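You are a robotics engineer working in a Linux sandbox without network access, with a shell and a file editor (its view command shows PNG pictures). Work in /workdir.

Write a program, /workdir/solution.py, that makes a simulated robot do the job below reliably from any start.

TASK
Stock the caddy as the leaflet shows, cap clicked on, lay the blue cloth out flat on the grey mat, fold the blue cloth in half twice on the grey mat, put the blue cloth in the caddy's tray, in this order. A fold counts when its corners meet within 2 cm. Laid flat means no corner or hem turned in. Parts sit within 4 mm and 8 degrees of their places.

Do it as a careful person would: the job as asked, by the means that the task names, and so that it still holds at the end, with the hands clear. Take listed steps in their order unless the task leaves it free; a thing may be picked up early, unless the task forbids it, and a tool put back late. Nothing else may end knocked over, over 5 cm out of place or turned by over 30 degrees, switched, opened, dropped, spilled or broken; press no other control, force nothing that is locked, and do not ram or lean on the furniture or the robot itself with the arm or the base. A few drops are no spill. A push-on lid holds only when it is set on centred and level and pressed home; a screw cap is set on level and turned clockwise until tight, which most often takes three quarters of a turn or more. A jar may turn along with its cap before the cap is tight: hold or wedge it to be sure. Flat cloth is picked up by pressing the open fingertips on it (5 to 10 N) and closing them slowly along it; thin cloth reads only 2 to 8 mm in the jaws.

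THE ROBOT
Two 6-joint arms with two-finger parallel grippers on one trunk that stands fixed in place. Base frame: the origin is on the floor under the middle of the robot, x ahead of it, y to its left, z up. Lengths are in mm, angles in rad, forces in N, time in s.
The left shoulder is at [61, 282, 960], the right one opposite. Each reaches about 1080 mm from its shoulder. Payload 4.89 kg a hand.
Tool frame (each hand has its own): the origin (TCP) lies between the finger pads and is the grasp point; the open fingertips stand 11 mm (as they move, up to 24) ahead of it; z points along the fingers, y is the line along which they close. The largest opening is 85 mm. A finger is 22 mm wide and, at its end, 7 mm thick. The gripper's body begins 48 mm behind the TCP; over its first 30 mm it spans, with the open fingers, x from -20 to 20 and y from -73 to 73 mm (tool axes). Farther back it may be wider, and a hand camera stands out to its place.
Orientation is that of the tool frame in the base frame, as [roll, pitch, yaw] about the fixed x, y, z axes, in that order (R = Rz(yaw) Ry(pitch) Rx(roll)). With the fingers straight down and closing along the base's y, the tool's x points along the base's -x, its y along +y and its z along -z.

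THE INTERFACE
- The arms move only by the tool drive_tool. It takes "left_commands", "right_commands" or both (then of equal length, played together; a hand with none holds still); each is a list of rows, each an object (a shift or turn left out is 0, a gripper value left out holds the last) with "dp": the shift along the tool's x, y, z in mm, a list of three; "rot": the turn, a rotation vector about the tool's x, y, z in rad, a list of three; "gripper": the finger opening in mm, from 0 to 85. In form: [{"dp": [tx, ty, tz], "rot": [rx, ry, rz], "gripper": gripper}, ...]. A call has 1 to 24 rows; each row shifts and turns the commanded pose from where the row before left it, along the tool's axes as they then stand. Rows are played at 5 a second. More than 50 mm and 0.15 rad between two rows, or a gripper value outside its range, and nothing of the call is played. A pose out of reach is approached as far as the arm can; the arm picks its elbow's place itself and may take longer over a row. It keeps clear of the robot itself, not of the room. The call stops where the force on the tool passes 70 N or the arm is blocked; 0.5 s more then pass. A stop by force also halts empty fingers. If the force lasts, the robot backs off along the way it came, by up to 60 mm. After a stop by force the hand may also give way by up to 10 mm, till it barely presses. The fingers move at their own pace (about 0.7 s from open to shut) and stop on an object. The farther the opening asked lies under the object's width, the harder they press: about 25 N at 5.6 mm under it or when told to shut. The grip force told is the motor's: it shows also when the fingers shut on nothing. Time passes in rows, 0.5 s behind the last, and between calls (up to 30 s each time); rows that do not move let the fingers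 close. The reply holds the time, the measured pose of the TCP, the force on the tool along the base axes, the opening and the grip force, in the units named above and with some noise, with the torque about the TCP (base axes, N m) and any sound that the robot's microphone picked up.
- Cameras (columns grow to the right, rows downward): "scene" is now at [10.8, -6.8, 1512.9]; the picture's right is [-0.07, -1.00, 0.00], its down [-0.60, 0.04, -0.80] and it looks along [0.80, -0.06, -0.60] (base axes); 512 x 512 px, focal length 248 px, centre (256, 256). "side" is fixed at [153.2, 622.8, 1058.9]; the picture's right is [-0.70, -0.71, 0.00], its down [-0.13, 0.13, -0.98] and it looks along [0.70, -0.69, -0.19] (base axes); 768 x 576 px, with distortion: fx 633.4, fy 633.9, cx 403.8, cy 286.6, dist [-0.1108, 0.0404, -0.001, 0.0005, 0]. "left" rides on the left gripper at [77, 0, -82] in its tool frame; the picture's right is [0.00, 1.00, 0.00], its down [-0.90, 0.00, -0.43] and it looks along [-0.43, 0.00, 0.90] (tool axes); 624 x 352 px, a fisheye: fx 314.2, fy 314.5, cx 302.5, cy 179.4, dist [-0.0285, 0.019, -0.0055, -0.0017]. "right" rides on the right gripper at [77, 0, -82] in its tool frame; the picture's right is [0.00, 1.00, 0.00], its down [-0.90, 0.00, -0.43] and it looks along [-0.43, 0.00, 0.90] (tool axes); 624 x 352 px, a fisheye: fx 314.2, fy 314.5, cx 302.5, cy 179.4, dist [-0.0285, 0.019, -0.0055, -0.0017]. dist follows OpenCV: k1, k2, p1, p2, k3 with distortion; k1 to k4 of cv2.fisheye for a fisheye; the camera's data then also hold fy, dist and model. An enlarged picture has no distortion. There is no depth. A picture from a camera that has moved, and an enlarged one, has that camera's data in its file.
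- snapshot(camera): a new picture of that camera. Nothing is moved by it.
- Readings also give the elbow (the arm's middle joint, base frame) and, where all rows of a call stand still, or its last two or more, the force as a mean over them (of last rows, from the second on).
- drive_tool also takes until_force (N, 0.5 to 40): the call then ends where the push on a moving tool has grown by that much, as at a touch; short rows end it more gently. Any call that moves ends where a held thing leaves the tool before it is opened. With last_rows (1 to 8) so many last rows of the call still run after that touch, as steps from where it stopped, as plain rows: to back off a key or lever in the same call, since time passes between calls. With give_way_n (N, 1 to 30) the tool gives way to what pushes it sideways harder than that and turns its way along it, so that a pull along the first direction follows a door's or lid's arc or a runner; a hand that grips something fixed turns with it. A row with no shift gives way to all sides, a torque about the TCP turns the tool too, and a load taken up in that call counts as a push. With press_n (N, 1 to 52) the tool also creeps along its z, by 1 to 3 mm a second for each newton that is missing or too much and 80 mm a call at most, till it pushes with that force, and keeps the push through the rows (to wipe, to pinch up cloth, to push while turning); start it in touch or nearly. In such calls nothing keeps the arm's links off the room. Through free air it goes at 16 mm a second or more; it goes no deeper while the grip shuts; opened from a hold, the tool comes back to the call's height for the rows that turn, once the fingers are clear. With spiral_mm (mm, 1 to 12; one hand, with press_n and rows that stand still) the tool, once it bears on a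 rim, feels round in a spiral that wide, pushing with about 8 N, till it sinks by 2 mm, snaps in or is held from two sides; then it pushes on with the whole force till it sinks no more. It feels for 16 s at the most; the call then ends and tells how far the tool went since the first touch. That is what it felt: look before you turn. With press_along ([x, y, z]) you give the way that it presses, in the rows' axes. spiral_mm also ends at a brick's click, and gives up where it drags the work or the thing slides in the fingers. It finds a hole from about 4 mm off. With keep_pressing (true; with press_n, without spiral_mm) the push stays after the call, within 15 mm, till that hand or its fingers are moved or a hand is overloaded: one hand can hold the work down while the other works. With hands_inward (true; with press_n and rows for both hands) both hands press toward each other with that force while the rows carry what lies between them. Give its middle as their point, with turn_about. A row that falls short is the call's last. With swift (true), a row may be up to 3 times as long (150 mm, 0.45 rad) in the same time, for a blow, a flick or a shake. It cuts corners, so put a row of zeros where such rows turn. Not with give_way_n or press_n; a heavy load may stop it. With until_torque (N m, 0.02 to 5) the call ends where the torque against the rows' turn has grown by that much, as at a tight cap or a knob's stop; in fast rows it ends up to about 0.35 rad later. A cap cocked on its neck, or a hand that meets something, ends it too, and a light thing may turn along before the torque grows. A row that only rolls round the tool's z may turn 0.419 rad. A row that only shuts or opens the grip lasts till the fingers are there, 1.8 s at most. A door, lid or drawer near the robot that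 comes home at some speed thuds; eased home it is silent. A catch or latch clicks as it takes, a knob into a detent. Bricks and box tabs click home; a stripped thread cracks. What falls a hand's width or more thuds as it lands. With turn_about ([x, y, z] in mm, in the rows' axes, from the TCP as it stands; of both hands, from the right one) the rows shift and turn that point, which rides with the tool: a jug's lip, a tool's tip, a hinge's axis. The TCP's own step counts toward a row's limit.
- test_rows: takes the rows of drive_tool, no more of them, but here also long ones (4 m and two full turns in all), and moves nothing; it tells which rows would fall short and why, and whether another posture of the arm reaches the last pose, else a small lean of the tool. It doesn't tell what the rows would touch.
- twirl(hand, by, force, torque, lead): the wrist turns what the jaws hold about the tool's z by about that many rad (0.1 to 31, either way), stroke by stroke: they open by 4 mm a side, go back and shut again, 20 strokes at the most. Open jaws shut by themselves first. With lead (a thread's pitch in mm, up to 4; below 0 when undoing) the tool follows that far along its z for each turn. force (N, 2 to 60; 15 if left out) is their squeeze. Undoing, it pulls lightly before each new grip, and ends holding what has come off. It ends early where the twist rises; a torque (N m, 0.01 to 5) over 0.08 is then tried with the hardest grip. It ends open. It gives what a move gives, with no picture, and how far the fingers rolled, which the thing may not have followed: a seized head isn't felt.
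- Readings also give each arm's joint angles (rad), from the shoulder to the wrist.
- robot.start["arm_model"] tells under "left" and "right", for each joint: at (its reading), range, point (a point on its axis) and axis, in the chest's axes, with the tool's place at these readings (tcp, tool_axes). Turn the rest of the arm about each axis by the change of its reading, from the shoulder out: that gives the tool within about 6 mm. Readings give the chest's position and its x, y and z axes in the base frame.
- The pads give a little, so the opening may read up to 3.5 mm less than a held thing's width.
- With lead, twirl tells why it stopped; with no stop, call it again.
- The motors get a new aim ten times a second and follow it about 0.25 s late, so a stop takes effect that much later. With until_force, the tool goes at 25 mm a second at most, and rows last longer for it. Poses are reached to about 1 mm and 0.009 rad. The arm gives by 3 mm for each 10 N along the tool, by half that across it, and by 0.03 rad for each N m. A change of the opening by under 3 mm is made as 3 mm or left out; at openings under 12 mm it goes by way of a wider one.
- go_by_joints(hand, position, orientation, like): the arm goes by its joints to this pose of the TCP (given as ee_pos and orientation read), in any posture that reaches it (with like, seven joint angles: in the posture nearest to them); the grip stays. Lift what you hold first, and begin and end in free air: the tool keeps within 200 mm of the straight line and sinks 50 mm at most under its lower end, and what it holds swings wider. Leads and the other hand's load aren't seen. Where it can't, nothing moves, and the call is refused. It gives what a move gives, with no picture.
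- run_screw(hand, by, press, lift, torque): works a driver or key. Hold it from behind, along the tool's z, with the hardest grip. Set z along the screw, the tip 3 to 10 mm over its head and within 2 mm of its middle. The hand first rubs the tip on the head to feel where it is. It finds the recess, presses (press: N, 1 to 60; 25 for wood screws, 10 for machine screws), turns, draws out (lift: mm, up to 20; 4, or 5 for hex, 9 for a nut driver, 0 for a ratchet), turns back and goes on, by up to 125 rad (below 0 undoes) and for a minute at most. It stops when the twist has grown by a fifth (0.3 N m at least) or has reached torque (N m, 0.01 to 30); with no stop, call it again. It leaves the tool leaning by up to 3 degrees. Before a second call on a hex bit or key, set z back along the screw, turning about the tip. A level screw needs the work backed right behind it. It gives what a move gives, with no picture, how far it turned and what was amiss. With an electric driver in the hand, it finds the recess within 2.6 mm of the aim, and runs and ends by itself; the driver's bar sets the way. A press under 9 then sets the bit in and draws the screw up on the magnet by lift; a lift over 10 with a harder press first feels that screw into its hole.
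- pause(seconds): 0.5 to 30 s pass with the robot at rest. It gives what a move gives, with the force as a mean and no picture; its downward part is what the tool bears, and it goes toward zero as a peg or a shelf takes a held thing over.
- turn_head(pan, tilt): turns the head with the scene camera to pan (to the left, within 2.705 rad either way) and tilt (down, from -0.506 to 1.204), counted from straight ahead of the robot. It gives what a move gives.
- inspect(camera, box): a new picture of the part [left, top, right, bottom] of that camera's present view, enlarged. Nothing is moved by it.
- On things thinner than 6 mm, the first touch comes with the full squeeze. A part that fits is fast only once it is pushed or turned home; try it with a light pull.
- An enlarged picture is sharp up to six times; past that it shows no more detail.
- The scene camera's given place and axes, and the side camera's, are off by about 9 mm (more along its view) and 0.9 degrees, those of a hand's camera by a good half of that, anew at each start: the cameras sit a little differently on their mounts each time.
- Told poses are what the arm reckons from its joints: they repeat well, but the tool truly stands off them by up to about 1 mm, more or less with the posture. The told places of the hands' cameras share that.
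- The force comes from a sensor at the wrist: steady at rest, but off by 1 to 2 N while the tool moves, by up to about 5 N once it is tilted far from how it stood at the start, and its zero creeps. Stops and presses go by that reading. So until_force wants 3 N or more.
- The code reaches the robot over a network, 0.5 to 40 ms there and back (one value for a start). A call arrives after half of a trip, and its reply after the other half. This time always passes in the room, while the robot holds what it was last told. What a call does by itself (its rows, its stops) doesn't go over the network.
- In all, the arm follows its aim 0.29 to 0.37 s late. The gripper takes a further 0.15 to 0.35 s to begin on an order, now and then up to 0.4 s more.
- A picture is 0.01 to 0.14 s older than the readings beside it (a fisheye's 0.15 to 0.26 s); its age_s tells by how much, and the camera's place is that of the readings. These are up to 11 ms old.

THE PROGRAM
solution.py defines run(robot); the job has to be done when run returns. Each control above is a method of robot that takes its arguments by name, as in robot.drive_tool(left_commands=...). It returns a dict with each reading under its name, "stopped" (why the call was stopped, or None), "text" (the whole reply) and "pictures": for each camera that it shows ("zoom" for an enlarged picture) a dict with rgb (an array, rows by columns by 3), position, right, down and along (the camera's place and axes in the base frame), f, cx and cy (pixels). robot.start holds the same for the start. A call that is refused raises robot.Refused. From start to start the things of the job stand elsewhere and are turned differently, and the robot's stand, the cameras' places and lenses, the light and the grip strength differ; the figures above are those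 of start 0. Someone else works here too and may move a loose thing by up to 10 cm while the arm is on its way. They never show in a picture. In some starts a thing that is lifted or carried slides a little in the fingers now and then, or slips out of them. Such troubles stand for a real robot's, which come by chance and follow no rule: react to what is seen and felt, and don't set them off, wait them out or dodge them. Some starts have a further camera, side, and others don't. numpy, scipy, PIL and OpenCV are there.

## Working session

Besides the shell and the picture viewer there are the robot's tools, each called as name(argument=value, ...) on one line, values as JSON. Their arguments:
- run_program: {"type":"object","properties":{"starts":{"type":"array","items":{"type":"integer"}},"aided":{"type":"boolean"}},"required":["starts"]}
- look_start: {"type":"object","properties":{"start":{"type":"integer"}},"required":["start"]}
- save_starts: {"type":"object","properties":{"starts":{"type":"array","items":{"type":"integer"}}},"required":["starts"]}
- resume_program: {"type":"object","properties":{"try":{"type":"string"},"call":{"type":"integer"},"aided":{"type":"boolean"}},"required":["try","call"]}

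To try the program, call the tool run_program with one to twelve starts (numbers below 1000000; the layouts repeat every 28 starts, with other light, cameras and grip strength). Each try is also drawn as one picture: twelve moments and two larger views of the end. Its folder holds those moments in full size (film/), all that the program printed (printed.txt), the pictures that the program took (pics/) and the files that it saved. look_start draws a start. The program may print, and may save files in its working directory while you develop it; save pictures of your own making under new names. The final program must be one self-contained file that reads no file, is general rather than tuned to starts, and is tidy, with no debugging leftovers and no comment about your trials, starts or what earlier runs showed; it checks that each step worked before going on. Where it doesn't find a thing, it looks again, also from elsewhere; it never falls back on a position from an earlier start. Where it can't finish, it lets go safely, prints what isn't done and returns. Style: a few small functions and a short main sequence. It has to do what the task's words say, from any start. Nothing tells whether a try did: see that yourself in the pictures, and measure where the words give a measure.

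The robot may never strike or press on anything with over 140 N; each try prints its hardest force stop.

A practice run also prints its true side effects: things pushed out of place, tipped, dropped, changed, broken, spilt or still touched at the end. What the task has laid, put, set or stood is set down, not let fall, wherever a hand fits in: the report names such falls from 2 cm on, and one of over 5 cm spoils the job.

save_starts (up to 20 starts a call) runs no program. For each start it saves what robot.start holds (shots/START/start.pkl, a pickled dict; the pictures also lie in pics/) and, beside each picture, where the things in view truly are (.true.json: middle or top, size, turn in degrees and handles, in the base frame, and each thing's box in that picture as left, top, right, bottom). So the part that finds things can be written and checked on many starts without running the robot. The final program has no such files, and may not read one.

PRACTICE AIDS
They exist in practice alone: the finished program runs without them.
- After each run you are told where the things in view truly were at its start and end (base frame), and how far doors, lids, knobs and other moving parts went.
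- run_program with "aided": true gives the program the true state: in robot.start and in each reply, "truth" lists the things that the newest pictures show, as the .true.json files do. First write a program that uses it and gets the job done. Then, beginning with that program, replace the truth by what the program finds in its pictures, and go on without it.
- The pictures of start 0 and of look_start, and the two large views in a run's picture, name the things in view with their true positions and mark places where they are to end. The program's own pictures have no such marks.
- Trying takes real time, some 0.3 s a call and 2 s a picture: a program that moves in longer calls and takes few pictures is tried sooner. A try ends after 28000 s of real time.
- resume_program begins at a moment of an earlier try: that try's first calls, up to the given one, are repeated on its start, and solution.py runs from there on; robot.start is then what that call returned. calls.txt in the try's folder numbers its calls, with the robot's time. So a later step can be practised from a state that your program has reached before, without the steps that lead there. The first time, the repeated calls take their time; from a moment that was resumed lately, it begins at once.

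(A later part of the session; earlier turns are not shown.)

```bash
cd /workdir; cat runs/037_start5/log.txt | cut -c1-220; cat dev/pics.py; cat dev/unr.py; cat dev/cl.py
```

```text
## table [5.34815, -5.57534, 22.72461, 0.004, -0.0179, 0.01437] [0.43856, 0.07762, 4.88767, -0.01129, -0.00137, -0.00612] [0.78353, -1.61371, 5.40686, -0.00077, 0.00414, -0.00637]
## gains {'scene': [1.011, 1.0, 0.974], 'left': [1.006, 1.0, 0.991], 'right': [1.047, 1.0, 0.976]}
## calib ([823.72 -50.53 739.34], -0.001)
## caddy ([ 774.22 -373.04  739.32], 0.000)
1 None inspe camera=scene box=[108, 237, 256, 333]
## state 0.227 [151.2  123.63 104.55 250.3 ] [22.82 31.41 10.19 16.68]
2 86.4 drive left=18 right=18 l[773.4, 195.5, 834.3] F[1.5, 0.7, 1.6] w70.4 g0.1 r[672.6, 159.5, 834.2] F[0.2, 0.0, -0.2] w70.0 g0.1
      T leaflet [[1108.0, -27.0, 873.0], 0]
3 87.2 drive left=1 right=1 l[773.3, 195.4, 834.3] F[1.7, 1.0, 1.4] w70.4 g0.1 r[672.7, 159.4, 834.5] F[0.3, 0.2, -0.3] w70.0 g0.0
4 None inspe camera=left box=[188, 27, 420, 185]
5 None inspe camera=right box=[214, 125, 385, 293]
## corner [644.87 172.46] [-0.   -0.15  0.  ]
6 88.7 drive left=4 right=4 l[775.3, 195.6, 810.0] F[2.0, 0.4, 1.1] w30.4 g0.1 r[672.3, 160.1, 809.9] F[0.8, -0.7, -0.4] w30.0 g0.1
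7 89.9 drive left=3 right=3 l[774.2, 195.8, 810.2] F[2.0, 0.6, 1.3] w30.4 g0.2 r[673.5, 160.3, 810.1] F[0.7, -0.1, -1.0] w30.0 g0.2
8 91.3 drive left=4 right=4 l[775.5, 195.8, 770.7] F[1.9, 0.6, 2.2] w30.4 g0.1 r[672.5, 159.3, 770.6] F[0.6, -0.1, 0.2] w30.0 g0.0
      T blue cloth [[755.0, 256.0, 756.0], [[801.0, 353.0, 741.0], [755.0, 279.0, 741.0], [641.0, 181.0, 741.0], [821.0, 245.0, 741.0]], 0.21, 789.0]
9 93.7 drive left=9 right=9 press_n=7 l[775.7, 193.5, 768.6] F[1.6, 2.3, 6.1] w30.4 g0.1 r[673.3, 163.4, 766.2] F[0.5, -1.2, 6.3] w30.0 g0.5
      T blue cloth [[756.0, 256.0, 755.0], [[800.0, 353.0, 741.0], [755.0, 279.0, 741.0], [642.0, 186.0, 741.0], [821.0, 245.0, 741.0]], 0.21, 789.0]
10 102.1 drive left=6 right=6 press_n=7 l[774.6, 192.9, 767.9] F[-1.1, 1.1, 7.4] w2.4 g41.3 r[674.5, 163.9, 767.0] F[3.8, -0.9, 8.6] w6.0 g8.1
      T blue cloth [[757.0, 252.0, 754.0], [[800.0, 352.0, 741.0], [754.0, 278.0, 741.0], [646.0, 179.0, 741.0], [828.0, 219.0, 741.0]], 0.21, 784.0]
11 103.9 drive left=6 right=6 press_n=2 l[774.2, 193.5, 768.4] F[-1.1, -0.5, 2.8] w2.4 g42.1 r[674.3, 163.1, 767.3] F[4.1, 2.0, 3.6] w5.6 g7.0
      T blue cloth [[757.0, 253.0, 754.0], [[800.0, 352.0, 741.0], [754.0, 279.0, 741.0], [645.0, 180.0, 741.0], [827.0, 219.0, 741.0]], 0.21, 784.0]
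## pinch {'left': (2.4, 42.1), 'right': (5.6, 7.0)}
12 107.1 drive left=10 right=10 l[773.0, 193.1, 966.9] F[-2.6, 0.2, 1.4] w2.4 g42.3 r[675.8, 162.0, 965.5] F[5.8, 0.8, -0.7] w1.5 g41.9
      T blue cloth [[754.0, 227.0, 853.0], [[806.0, 316.0, 741.0], [754.0, 257.0, 741.0], [670.0, 131.0, 895.0], [814.0, 220.0, 921.0]], 0.15, 979.0]
13 112.8 drive left=24 right=24 l[721.6, -102.7, 1074.9] F[3.0, -0.8, 1.4] w2.4 g42.0 r[793.7, -184.5, 1073.3] F[-0.9, 0.9, -0.9] w1.5 g41.8
      T blue cloth [[720.0, -127.0, 958.0], [[666.0, -163.0, 837.0], [733.0, -125.0, 792.0], [848.0, -140.0, 1039.0], [691.0, -66.0, 1045.0]], 0.11, 1096.0]
14 114.8 drive left=6 right=6 l[718.0, -207.8, 1076.6] F[5.7, 1.1, 1.2] w2.4 g42.0 r[814.0, -239.4, 1075.0] F[-2.2, 0.3, -0.2] w1.5 g42.0
      T blue cloth [[724.0, -229.0, 963.0], [[699.0, -290.0, 842.0], [732.0, -217.0, 797.0], [831.0, -167.0, 1047.0], [676.0, -187.0, 1051.0]], 0.11, 1100.0]
15 120.2 drive left=24 right=24 l[758.0, 112.1, 792.4] F[9.6, 0.7, 0.8] w2.4 g42.0 r[856.5, 83.4, 791.3] F[-5.9, 0.0, 0.3] w1.5 g41.4
      T blue cloth [[766.0, 2.0, 761.0], [[752.0, -147.0, 756.0], [745.0, -132.0, 747.0], [888.0, 114.0, 747.0], [709.0, 120.0, 768.0]], 0.37, 815.0]
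16 121.2 drive left=2 right=2 l[745.4, 117.4, 770.6] F[9.1, 0.7, 1.8] w2.4 g42.0 r[843.9, 88.5, 770.0] F[-5.7, 0.4, 0.7] w1.5 g41.8
      T blue cloth [[762.0, 3.0, 754.0], [[753.0, -147.0, 757.0], [745.0, -132.0, 747.0], [894.0, 114.0, 741.0], [696.0, 119.0, 745.0]], 0.39, 794.0]
17 123.2 drive left=7 right=7 press_n=5 l[745.2, 116.2, 767.1] F[10.0, 1.1, 2.1] w2.4 g41.8 r[844.1, 90.2, 768.1] F[-5.9, -1.0, 4.7] w1.5 g42.2
      T blue cloth [[762.0, 3.0, 753.0], [[753.0, -147.0, 757.0], [745.0, -132.0, 747.0], [895.0, 115.0, 741.0], [695.0, 118.0, 742.0]], 0.39, 790.0]
18 131.2 drive left=11 right=11 press_n=5 l[743.5, 116.4, 767.1] F[2.8, 0.0, 4.6] w34.4 g0.1 r[845.9, 90.5, 766.2] F[0.5, -0.4, 6.2] w34.0 g0.5
      T blue cloth [[762.0, 2.0, 751.0], [[753.0, -147.0, 757.0], [745.0, -132.0, 747.0], [910.0, 106.0, 741.0], [673.0, 112.0, 741.0]], 0.43, 788.0]
19 132.4 drive left=3 right=3 l[742.6, 116.2, 810.2] F[3.1, 0.7, 1.5] w34.4 g0.0 r[846.0, 91.0, 808.2] F[0.6, 0.0, -1.3] w33.6 g0.1
      T blue cloth [[762.0, 2.0, 751.0], [[753.0, -147.0, 756.0], [745.0, -132.0, 747.0], [909.0, 105.0, 741.0], [665.0, 109.0, 741.0]], 0.45, 788.0]
20 133.7 drive left=3 right=3 l[742.9, 116.4, 891.6] F[2.2, 0.2, 1.0] w34.4 g0.0 r[846.1, 90.9, 888.8] F[1.1, 0.1, -1.2] w33.6 g0.1
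      T blue cloth [[761.0, 2.0, 751.0], [[753.0, -147.0, 756.0], [745.0, -132.0, 747.0], [909.0, 105.0, 741.0], [665.0, 109.0, 741.0]], 0.45, 787.0]
21 136.9 drive left=13 l[600.3, 479.7, 1101.4] F[0.4, 0.5, 0.0] w34.4 g0.1
22 141.5 drive right=16 r[599.4, -478.9, 1100.7] F[0.4, 0.9, 0.2] w33.6 g0.0
23 None inspe camera=scene box=[187, 236, 335, 331]
## state 0.450 [ 94.77 419.58  68.97 485.11] [201.94 117.47 208.41 189.03]
## hem [ 766.79 -147.87] [906.42 102.67] 286.818 1.489 1.676 -10.234 11.041 18.164
## hem [906.42 102.67] [ 766.79 -147.87] 286.818 1.676 1.489 0.000 215.454 222.577
24 146.9 drive right=19 left=19 l[876.4, 91.1, 832.7] F[-0.5, -0.2, -0.3] w70.4 g0.0 r[756.3, -127.1, 833.4] F[0.1, 0.1, 0.4] w70.8 g0.0
25 147.7 drive right=1 left=1 l[876.4, 91.1, 832.7] F[-0.4, -0.1, 0.3] w70.4 g0.0 r[756.3, -127.1, 833.4] F[0.0, 0.4, 0.1] w70.8 g0.1
26 None inspe camera=right box=[182, 53, 405, 261]
27 None inspe camera=left box=[181, 41, 410, 256]
## corner [ 766.79 -147.87] [-12.34   6.78   0.  ]
## corner [906.42 102.67] [1.63 0.78 0.  ]
28 149.2 drive right=4 left=4 l[878.8, 94.7, 807.4] F[0.0, -0.1, 0.6] w30.4 g0.1 r[751.8, -122.5, 807.2] F[0.4, -0.6, 0.5] w30.8 g0.1
29 150.4 drive right=3 left=3 l[878.6, 94.6, 807.3] F[-0.4, 0.2, 0.5] w30.4 g0.1 r[751.7, -122.7, 807.2] F[0.8, 0.4, -0.2] w30.8 g0.0
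30 151.9 drive right=4 left=4 l[878.8, 94.7, 769.5] F[0.2, 0.4, 0.4] w30.4 g0.0 r[751.9, -122.6, 769.0] F[0.3, 0.7, 0.5] w30.8 g0.1
      T blue cloth [[761.0, 2.0, 750.0], [[754.0, -147.0, 753.0], [745.0, -133.0, 741.0], [909.0, 105.0, 741.0], [665.0, 109.0, 741.0]], 0.45, 782.0]
31 154.3 drive right=9 left=9 press_n=7 l[879.2, 94.4, 764.8] F[-1.4, 0.4, 7.1] w30.4 g0.5 r[752.2, -122.5, 764.6] F[-1.2, -0.8, 7.9] w30.8 g0.9
      T blue cloth [[761.0, 2.0, 750.0], [[754.0, -147.0, 754.0], [745.0, -133.0, 742.0], [910.0, 105.0, 741.0], [665.0, 109.0, 741.0]], 0.45, 783.0]
32 158.1 drive right=6 left=6 press_n=7 l[879.2, 94.6, 765.6] F[0.8, -0.1, 6.8] w2.0 g41.6 r[752.2, -122.2, 765.4] F[-1.3, 0.2, 6.4] w2.4 g41.1
      T blue cloth [[771.0, 0.0, 750.0], [[745.0, -140.0, 763.0], [756.0, -139.0, 741.0], [897.0, 111.0, 741.0], [665.0, 105.0, 741.0]], 0.45, 786.0]
33 159.9 drive right=6 left=6 press_n=2 l[878.8, 94.7, 765.7] F[0.3, 0.1, 2.8] w2.0 g42.0 r[751.9, -122.6, 765.9] F[0.3, 1.1, 1.7] w2.4 g41.6
      T blue cloth [[771.0, 0.0, 750.0], [[745.0, -140.0, 764.0], [757.0, -139.0, 742.0], [896.0, 112.0, 741.0], [665.0, 105.0, 741.0]], 0.44, 786.0]
## pinch {'right': (2.4, 41.6), 'left': (2.0, 42.0)}
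34 162.1 drive left=8 right=8 l[878.5, 95.1, 915.3] F[0.0, 0.3, -0.7] w2.0 g41.7 r[751.3, -122.9, 914.9] F[0.3, 0.0, -0.1] w2.4 g41.8
      T blue cloth [[808.0, -14.0, 817.0], [[744.0, -141.0, 913.0], [858.0, -94.0, 748.0], [894.0, 112.0, 883.0], [719.0, 38.0, 743.0]], 0.29, 922.0]
35 164.7 drive left=9 right=9 l[785.0, 101.1, 1062.4] F[-0.2, -0.3, 0.3] w2.0 g42.1 r[785.5, -152.3, 1063.5] F[0.2, 0.8, 0.0] w2.4 g42.0
      T blue cloth [[781.0, -26.0, 962.0], [[785.0, -171.0, 1062.0], [827.0, -48.0, 846.0], [792.0, 123.0, 1030.0], [773.0, -26.0, 838.0]], 0.19, 1070.0]
36 166.3 drive left=5 right=5 until_force=3 l[785.2, 107.9, 1063.0] F[-0.3, -0.2, 0.4] w2.0 g41.8 r[785.1, -158.7, 1063.8] F[-0.7, 0.7, -0.4] w2.4 g41.6
      T blue cloth [[782.0, -25.0, 965.0], [[785.0, -177.0, 1062.0], [820.0, -42.0, 846.0], [793.0, 130.0, 1031.0], [773.0, -26.0, 840.0]], 0.19, 1070.0]
## stretch 266.431 267.000
37 171.7 drive left=24 right=24 l[668.0, 108.1, 906.1] F[-0.1, 0.3, 0.3] w2.0 g41.7 r[668.3, -158.0, 905.2] F[-0.6, 0.0, 0.0] w2.4 g41.8
      T blue cloth [[651.0, -24.0, 810.0], [[668.0, -176.0, 904.0], [671.0, -30.0, 742.0], [675.0, 130.0, 874.0], [606.0, -25.0, 690.0]], 0.2, 912.0]
38 175.3 drive left=15 right=15 l[869.1, 108.4, 767.1] F[0.4, 0.2, 0.5] w2.0 g41.9 r[869.9, -158.1, 766.4] F[0.1, 0.5, -0.3] w2.4 g41.7
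      T blue cloth [[801.0, -21.0, 752.0], [[870.0, -176.0, 765.0], [742.0, -29.0, 741.0], [880.0, 130.0, 741.0], [672.0, -14.0, 743.0]], 0.4, 778.0]
39 177.3 drive left=7 right=7 press_n=5 l[869.6, 108.6, 765.6] F[-1.0, 0.2, 5.3] w2.0 g41.4 r[870.2, -158.2, 764.4] F[-0.6, -1.0, 4.9] w2.4 g42.2
      T blue cloth [[801.0, -21.0, 752.0], [[870.0, -176.0, 763.0], [742.0, -29.0, 741.0], [880.0, 130.0, 741.0], [672.0, -14.0, 743.0]], 0.4, 778.0]
40 180.1 drive left=11 right=11 press_n=5 l[906.9, 108.1, 764.4] F[-1.7, 0.4, 4.8] w34.0 g0.8 r[907.3, -158.4, 763.4] F[-0.8, 0.8, 4.6] w34.9 g0.7
      T blue cloth [[817.0, -20.0, 751.0], [[909.0, -174.0, 761.0], [749.0, -26.0, 741.0], [927.0, 130.0, 741.0], [681.0, -13.0, 743.0]], 0.44, 776.0]
41 181.5 drive left=4 right=4 l[905.8, 108.7, 807.8] F[0.1, 0.0, 0.1] w34.0 g0.1 r[907.4, -157.9, 805.2] F[0.4, 0.4, -0.6] w34.4 g0.1
      T blue cloth [[816.0, -20.0, 751.0], [[911.0, -173.0, 759.0], [749.0, -26.0, 741.0], [925.0, 132.0, 741.0], [681.0, -12.0, 743.0]], 0.44, 776.0]
42 182.8 drive left=3 right=3 l[905.0, 109.0, 892.0] F[0.3, -0.1, -0.4] w34.0 g0.2 r[906.3, -159.4, 889.4] F[0.3, 0.2, -0.6] w34.4 g0.2
43 186.3 drive left=14 l[598.1, 479.8, 1100.0] F[-0.4, 0.1, 0.1] w34.0 g0.0
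44 189.9 drive right=15 r[599.1, -480.5, 1099.2] F[0.2, 0.1, 0.4] w34.4 g0.0
45 None inspe camera=scene box=[184, 234, 329, 326]
## state 0.461 [ 99.06 311.07 273.02 206.79] [37.57 53.12 21.61 35.41]
46 194.1 drive left=17 right=17 l[805.2, -117.7, 836.2] F[2.4, 0.3, 1.8] w70.0 g0.1 r[904.4, -167.8, 833.7] F[0.3, -0.1, -0.5] w70.4 g0.0
47 194.9 drive left=1 right=1 l[805.2, -117.8, 836.1] F[2.3, 0.4, 1.9] w70.0 g0.0 r[904.2, -167.7, 833.9] F[-0.1, 0.4, -0.8] w70.4 g0.0
48 None inspe camera=left box=[189, 24, 420, 181]
49 None inspe camera=right box=[215, 129, 386, 296]
## corner [ 928.35 -174.93] [-19.54   1.22   0.  ]
50 196.4 drive left=4 right=4 l[807.0, -116.6, 809.6] F[2.3, 0.9, 1.7] w30.0 g0.1 r[900.9, -166.6, 810.1] F[0.6, -0.1, -0.4] w30.4 g0.0
51 197.6 drive left=3 right=3 l[805.5, -117.7, 809.7] F[2.8, 1.1, 1.3] w30.0 g0.1 r[900.8, -166.5, 810.1] F[0.4, 0.1, -0.1] w30.4 g0.0
52 199.0 drive left=4 right=4 l[806.9, -117.4, 771.9] F[2.0, 0.5, 1.7] w30.0 g0.0 r[900.9, -167.2, 771.2] F[0.6, -0.1, -0.2] w30.4 g0.1
      T blue cloth [[816.0, -21.0, 750.0], [[911.0, -173.0, 758.0], [749.0, -26.0, 741.0], [925.0, 132.0, 741.0], [681.0, -12.0, 743.0]], 0.45, 776.0]
53 201.4 drive left=9 right=9 press_n=7 l[806.7, -119.4, 767.4] F[1.3, 1.6, 6.5] w30.0 g0.1 r[900.6, -164.3, 764.7] F[0.0, -2.1, 7.4] w30.8 g1.4
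      T blue cloth [[816.0, -22.0, 749.0], [[907.0, -175.0, 756.0], [751.0, -25.0, 741.0], [925.0, 132.0, 741.0], [681.0, -13.0, 743.0]], 0.45, 776.0]
54 205.0 drive left=6 right=6 press_n=7 l[808.6, -119.9, 767.9] F[7.0, 0.0, 7.2] w2.4 g42.2 r[899.9, -163.3, 765.4] F[-2.8, -1.4, 7.2] w2.0 g42.3
      T blue cloth [[816.0, -22.0, 749.0], [[900.0, -171.0, 750.0], [751.0, -24.0, 741.0], [925.0, 132.0, 741.0], [679.0, -11.0, 743.0]], 0.44, 775.0]
55 206.8 drive left=6 right=6 press_n=2 l[808.4, -119.3, 768.3] F[7.3, -0.5, 2.8] w2.4 g41.7 r[899.4, -163.6, 765.5] F[-2.6, 0.6, 2.6] w2.0 g41.4
      T blue cloth [[816.0, -22.0, 749.0], [[899.0, -171.0, 750.0], [751.0, -24.0, 741.0], [925.0, 132.0, 741.0], [679.0, -11.0, 743.0]], 0.44, 775.0]
## pinch {'left': (2.4, 41.7), 'right': (2.0, 41.4)}
56 209.4 drive left=10 right=10 l[808.1, -120.1, 966.9] F[5.6, 0.0, 0.9] w2.4 g41.7 r[898.1, -163.5, 963.5] F[-3.6, 0.6, -0.4] w2.0 g41.7
      T blue cloth [[816.0, -86.0, 849.0], [[898.0, -171.0, 948.0], [826.0, -110.0, 824.0], [866.0, 40.0, 741.0], [820.0, -139.0, 797.0]], 0.22, 953.0]
57 214.3 drive left=21 right=21 l[765.4, 157.6, 1077.2] F[6.9, 0.4, 1.4] w2.4 g42.3 r[852.3, 125.1, 1076.3] F[-3.8, -0.2, -0.7] w2.0 g41.8
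      T blue cloth [[762.0, 182.0, 955.0], [[858.0, 121.0, 1061.0], [774.0, 172.0, 932.0], [797.0, 208.0, 768.0], [784.0, 146.0, 909.0]], 0.13, 1067.0]
58 219.7 drive left=24 right=24 l[724.3, -163.6, 792.2] F[9.0, 0.4, 2.2] w2.4 g42.0 r[818.3, -195.0, 791.7] F[-6.5, 1.4, -0.5] w2.0 g41.8
      T blue cloth [[731.0, -57.0, 754.0], [[821.0, -202.0, 776.0], [730.0, -69.0, 743.0], [797.0, 119.0, 741.0], [742.0, -51.0, 741.0]], 0.36, 786.0]
59 220.7 drive left=2 right=2 l[711.7, -158.6, 770.5] F[9.2, 0.2, 2.6] w2.4 g42.0 r[805.8, -190.0, 769.9] F[-5.5, 0.0, -0.1] w2.0 g41.1
      T blue cloth [[726.0, -55.0, 749.0], [[808.0, -197.0, 755.0], [729.0, -67.0, 746.0], [797.0, 120.0, 741.0], [741.0, -51.0, 741.0]], 0.36, 783.0]
60 222.7 drive left=7 right=7 press_n=5 l[711.2, -159.9, 768.4] F[7.5, 1.5, 3.9] w2.4 g41.8 r[805.6, -187.8, 765.7] F[-5.7, -1.3, 5.0] w2.0 g42.1
      T blue cloth [[725.0, -56.0, 749.0], [[808.0, -195.0, 751.0], [729.0, -67.0, 746.0], [797.0, 119.0, 741.0], [741.0, -51.0, 741.0]], 0.36, 783.0]
61 226.1 drive left=11 right=11 press_n=5 l[708.8, -160.8, 768.0] F[2.0, 0.5, 5.1] w34.0 g0.1 r[807.9, -187.5, 765.3] F[1.0, 0.2, 5.0] w34.0 g0.8
      T blue cloth [[727.0, -55.0, 749.0], [[815.0, -193.0, 759.0], [729.0, -67.0, 746.0], [797.0, 120.0, 741.0], [741.0, -51.0, 741.0]], 0.37, 782.0]
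62 227.3 drive left=3 right=3 l[709.0, -159.7, 810.1] F[1.9, 0.8, 1.1] w34.0 g0.1 r[807.9, -187.4, 808.3] F[0.2, 0.4, -1.0] w33.6 g0.1
      T blue cloth [[727.0, -55.0, 749.0], [[819.0, -193.0, 759.0], [729.0, -67.0, 746.0], [797.0, 120.0, 741.0], [741.0, -51.0, 741.0]], 0.38, 781.0]
63 228.6 drive left=3 right=3 l[708.7, -160.1, 891.3] F[2.1, 0.7, 1.3] w34.0 g0.1 r[808.1, -187.4, 888.4] F[0.8, 0.0, -0.3] w33.6 g0.2
"""python3 dev/pics.py RUN [first] [last] -> sheet of a run's pictures"""
import glob,cv2,sys,numpy as np
fs=sorted(glob.glob(f'/workdir/runs/{sys.argv[1]}/pics/*.png'))
a=int(sys.argv[2]) if len(sys.argv)>2 else 0; b=int(sys.argv[3]) if len(sys.argv)>3 else None
fs=fs[a:b]; ims=[]; W,H=400,300
for f in fs:
    im=cv2.imread(f); s=min(W/im.shape[1],H/im.shape[0]); im=cv2.resize(im,None,fx=s,fy=s,interpolation=cv2.INTER_AREA)
    c=np.zeros((H,W,3),np.uint8); c[:im.shape[0],:im.shape[1]]=im; cv2.putText(c,f.split('/')[-1][:-4],(5,15),0,0.5,(0,255,255),1); ims.append(c)
while len(ims)%4: ims.append(ims[0]*0)
cv2.imwrite('/tmp/a.png',np.vstack([np.hstack(ims[i:i+4]) for i in range(0,len(ims),4)]))
import sys
exec(open('/workdir/dev/folds.py').read().split("if __name__")[0])
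n=int(sys.argv[1]); ims=[]
for r in sys.argv[2:]:
    row=shown(r,('state',),180,slice(1,1+n))
    ims+=row+[np.zeros((5,5,3),np.uint8)]*(n-len(row))
mont(ims,'/tmp/a.png',n,1600//n)
"""cloth digest of logs: python3 dev/cl.py run... ; prints traces with the true corner gaps"""
import sys,re,itertools
import numpy as np
for run in sys.argv[1:]:
    print('==',run); T=None; n=0
    for l in open(f'/workdir/runs/{run}/log.txt'):
        if l.startswith('      T blue'): T=eval(l[l.index('[['):])
        elif l[0].isdigit():
            n=l.split()[0]
            if 'short by' in l or 'blocked' in l or 'left the tool' in l: print('  ',n,l[l.index('!!'):][:150].strip())
        elif re.match(r'## (quad|state|pinch|stretch|kite|gaps|flat|iron|tray)',l):
            s=''
            if T and re.match(r'## (quad|state|gaps|flat|tray)',l):
                c=np.array(T[1]); s=' | true '+str([int(np.linalg.norm(c[i]-c[j])) for i,j in ((0,1),(1,2),(2,3),(3,0),(0,2),(1,3))])+f' open {T[2]} top {T[3]-740:.0f}'
            print(n,re.sub(r'(\d)\.\d+',r'\1',l[3:].strip())[:130] if l[3:7] in('quad','stre','kite') else l[3:].strip()[:130],s)
```

View /workdir/runs/037_start5/film.png

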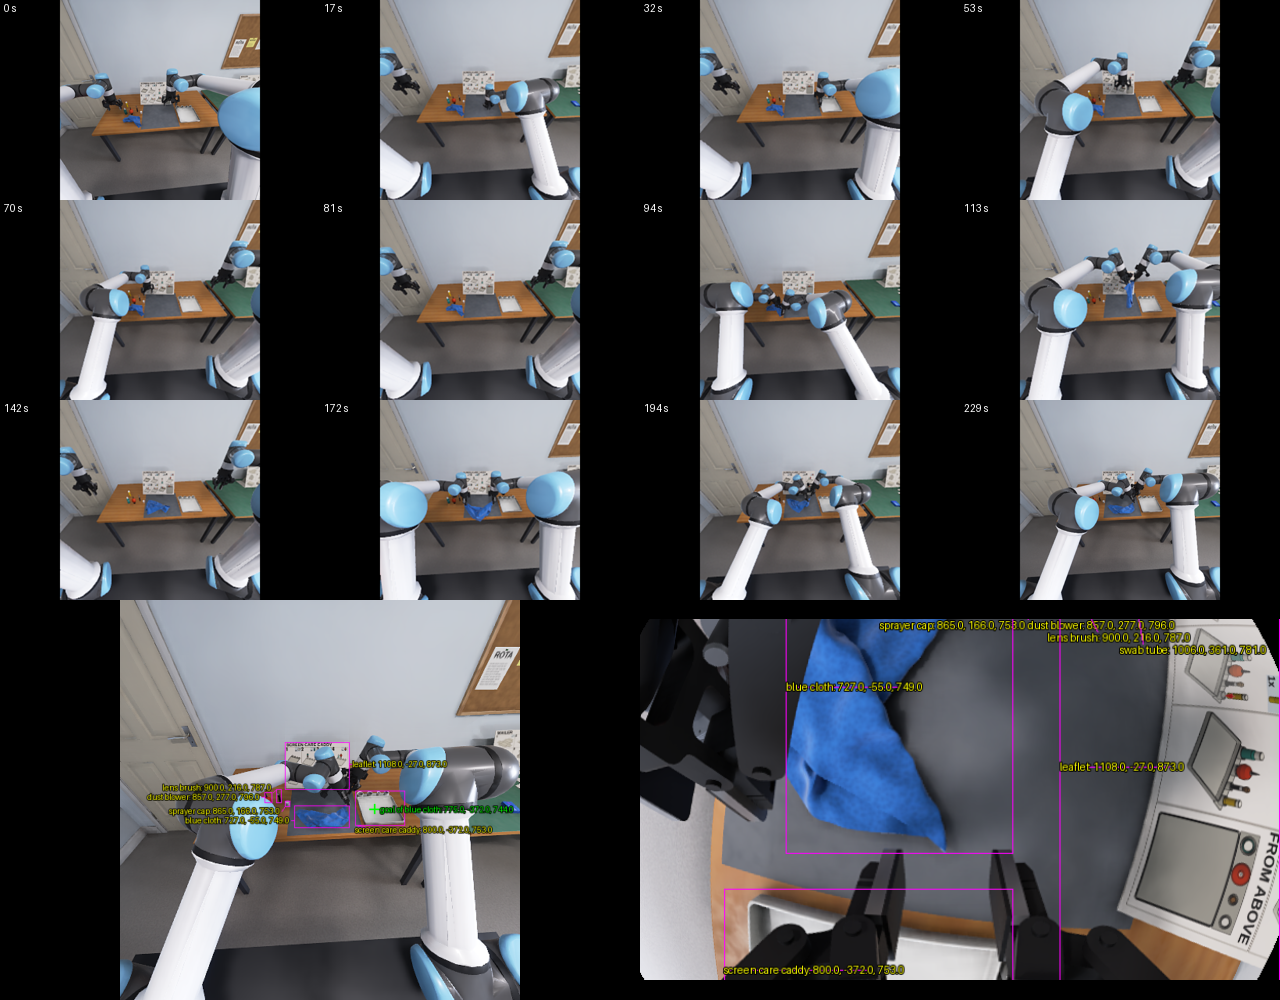

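```bash
cd /workdir; python3 dev/pics.py 037_start5; ls runs/037_start5/pics; diff dev/old036/78_flat.py src/78_flat.py | head -150
```

```text
059_zoom.json
059_zoom.png
060_scene.json
060_scene.png
061_left.json
061_left.png
062_right.json
062_right.png
063_zoom.json
063_zoom.png
067_zoom.json
067_zoom.png
068_zoom.json
068_zoom.png
092_zoom.json
092_zoom.png
095_zoom.json
095_zoom.png
096_zoom.json
096_zoom.png
118_zoom.json
118_zoom.png
122_zoom.json
122_zoom.png
123_zoom.json
123_zoom.png
3,4c3,4
< def corner_near(view, corner):
<     """A corner of the cloth as a close view shows it; None if it is no longer there."""
---
> def shift_of(view, corner):
>     """How far a corner of the cloth lies from where it was seen, by a close view; None if it is no longer there."""
9,10c9,11
<     trace("corner", corner.p[:2], len(near) and near[np.argmin(near @ corner.inward)] - corner.p)
<     if not len(near) or (near @ corner.inward).min() < corner.p @ corner.inward - 20:
---
>     depth = (near - corner.p) @ corner.inward
>     trace("corner", corner.p[:2], len(near) and near[np.argmin(depth)] - corner.p)
>     if not len(near) or depth.min() < -20:
12,13c13
<     depth = near @ corner.inward
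<     return corner._replace(p=near[depth < depth.min() + 1].mean(0))
---
>     return near[depth < depth.min() + 1].mean(0) - corner.p
17,24c17,22
<     """Pinches the cloth with both hands; a pinch at a corner follows what a close look shows of that corner."""
<     views, pinches = hover(rig, room, pinches), dict(pinches)
<     for hand, corner in corners.items():
<         seen = views and corner_near(views[hand], corner)
<         if not seen:
<             return False
<         pinches[hand] = pinches[hand]._replace(p=pinches[hand].p + seen.p - corner.p)
<     return pinch_up(rig, room, pinches)
---
>     """Pinches the cloth with both hands, if a close look shows that the corners next to them have not moved."""
>     views = hover(rig, room, pinches)
>     shifts = {hand: views and shift_of(views[hand], corner) for hand, corner in corners.items()}
>     if any(shift is None for shift in shifts.values()):
>         return False
>     return pinch_up(rig, room, {hand: pinch._replace(p=pinch.p + np.clip(shifts.get(hand, 0), -4, 4)) for hand, pinch in pinches.items()})
43c41,42
<     """Lifts the cloth by a corner and by one of its hems, so that the other hem hangs free, and lays it down so."""
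---
>     """Lifts the cloth by a corner and by one of its hems, so that the other hem hangs free, and lays it down with
>     that hem on the far side. Returns where the corner was laid, or None."""
46a46
>         hand = "left" if corner is left else "right"
48c48
<         pinches = staggered((left + right) / 2, angle, span)
---
>         pinches = staggered((left + right) / 2, angle, span, -OUTWARD[hand])
54c54
<         return
---
>         return None
56,70c56,72
<     hand = "left" if corner is left else "right"
<     if not pinch_corners(rig, room, {hand: tip}, pinches):
<         return give_up(rig, room, HANDS)
<     final, span = room.mat.angle + np.copysign(1.45, angle), span_of(rig)
<     travel = turn(UP * (final - angle)) @ np.cross(way * unit(edge - corner), UP)
<     far = SIDE[hand] * final < 0
<     room.cloth = placed(room.mat, (-40, -20, 0))
<     end = placed(room.mat, (-15 if far else -95, -20, 0)) + 130 * travel
<     stops = laying_way(room, end, travel, CLOTH_SIDE - 20, 60)
<     start = at_height((left + right) / 2, room.level + 300)
<     if lift(rig, HANDS, 200) and sweep(rig, *(staggered(start + t * (stops[0] + UP * 30 - start), angle + t * (final - angle), span)
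<                                               for t in (0.3, 0.6, 1)), *(staggered(p, final, span) for p in stops)):
<         room.tried = []
<         return release(rig, room, HANDS)
<     give_up(rig, room, HANDS)
---
>     if pinch_corners(rig, room, {hand: tip}, pinches):
>         swing, span = room.mat.angle - SIDE[hand] * 1.45 - angle, span_of(rig)
>         travel = turn(UP * swing) @ np.cross(way * unit(edge - corner), UP)
>         outward = turn(UP * swing) @ -tip.inward
>         room.cloth = placed(room.mat, (-60, 10, 0))
>         stops = laying_way(room, room.cloth + [25, 0, 0] + 140 * travel, travel, CLOTH_SIDE - 20, 50)
>         start = at_height((left + right) / 2, room.level + 300)
> 
>         def hold(p, t=1.0):
>             return staggered(p, angle + t * swing, span, t * swing - OUTWARD[hand])
>         if lift(rig, HANDS, 200) and \
>                 sweep(rig, *(hold(start + t * (stops[0] + UP * 25 - start), t) for t in np.linspace(0, 1, 7)[1:])) and \
>                 sweep(rig, *map(hold, stops + landing(stops[-1], outward))):
>             room.tried, laid = [], tip_of(rig, hand)
>             release(rig, room, HANDS)
>             return at_height(laid, room.level) + 28 * outward
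>     return give_up(rig, room, HANDS)
80c82,89
< def spread(rig, room, a, b):
---
> def hem_pinch(outline, corner, way, hand):
>     """The pinch just inside a hem, next to the corner at which the hem begins (way 1) or ends (way -1)."""
>     ring = np.roll(outline, -corner.index, 0)[::way]
>     along = way * unit(ring[28] - ring[6])
>     return Pinch(ring[9] + V["inset"] * np.cross(UP, along), OUTWARD[hand] + wrap(angle_of(along) - OUTWARD[hand], np.pi))
> 
> 
> def spread(rig, room, outline, a, b):
82,87c91,94
<     corners = dict(zip(HANDS, sorted((a, b), key=lambda corner: -corner.p[1])))
<     line = corners["left"].p - corners["right"].p
<     angle, inward = angle_of(line) - np.pi / 2, np.cross(UP, unit(b.p - a.p))
<     pinches = abreast((a.p + b.p) / 2 + 25 * inward, angle, np.linalg.norm(line) - 34)
<     if pinch_corners(rig, room, corners, pinches):
<         away = b.p[1] > a.p[1]
---
>     away = b.p[1] > a.p[1]
>     ends = dict(zip(HANDS[::-1] if away else HANDS, ((a, 1), (b, -1))))
>     pinches = {hand: hem_pinch(outline, *end, hand) for hand, end in ends.items()}
>     if pinch_corners(rig, room, {hand: end[0] for hand, end in ends.items()}, pinches):
89,90c96,97
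<         room.cloth, length = placed(room.mat, (-35, 25, 0)), CLOTH_SIDE - 40
<         way = laying_way(room, room.cloth + travel * (length - CLOTH_SIDE / 2), travel, length, None if away else 25)
---
>         room.cloth, length = placed(room.mat, (-38, 25, 0)), CLOTH_SIDE - 40
>         way = laying_way(room, room.cloth + travel * (CLOTH_SIDE / 2 - 48), travel, length, None if away else 25)
93,94c100,101
<             if sweep(rig, *(abreast(p, room.mat.angle, span_of(rig) - 2) for p in way)):
<                 return release(rig, room, HANDS)
---
>             if sweep(rig, *(abreast(p, room.mat.angle, span_of(rig) - 2) for p in way + landing(way[-1], travel))):
>                 return release(rig, room, HANDS, 38 * travel)
98,100c105,107
< def iron(rig, room, corner, inward, across):
<     """Smooths a corner by opening the pressed fingertips on it, along its middle line or across that."""
<     pinch = Pinch(corner + 24 * inward, wrap(angle_of(inward) + np.pi / 2 * (not across), np.pi))
---
> def stroke(rig, room, corner, inward, depth):
>     """Smooths out a corner that is turned in on top, by a stroke of the shut fingertips."""
>     pinch = Pinch(corner + (1.5 * depth + 8) * inward, wrap(angle_of(inward) + np.pi / 2, np.pi))
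102c109
<     trace("iron", hand, corner[:2], across)
---
>     trace("iron", hand, corner[:2], depth)
104,105c111,114
<     if hover(rig, room, {hand: pinch}) and touch_down(rig, room, {hand: pinch}, 0, 5):
<         release(rig, room, [hand])
---
>     if hover(rig, room, {hand: pinch}) and touch_down(rig, room, {hand: pinch}, 0, 3):
>         count = int(depth / 2.5 + 2)
>         rig.drive({hand: [shift_row(rig, hand, -(1.3 * depth + 6) * inward / count)] * count + [{}]}, press_n=3)
>     lift_off(rig, room, [hand])
115,116c124,130
<     nearest = [np.argmin(np.linalg.norm(outline - p, axis=1)) for p in quad]
<     return [Corner(outline[nearest[i]], unit(quad.mean(0) - quad[i]), np.pi / 2, nearest[i]) for i in (k, (k + 1) % 4)]
---
>     hem = quad[k], quad[(k + 1) % 4]
>     corners = []
>     for p, other in (hem, hem[::-1]):
>         inward = unit(quad.mean(0) - p)
>         index = np.argmin((outline - p) @ unit(inward - 0.3 * unit(other - p)))
>         corners.append(Corner(outline[index], inward, np.pi / 2, index))
>     return corners
121c135
```

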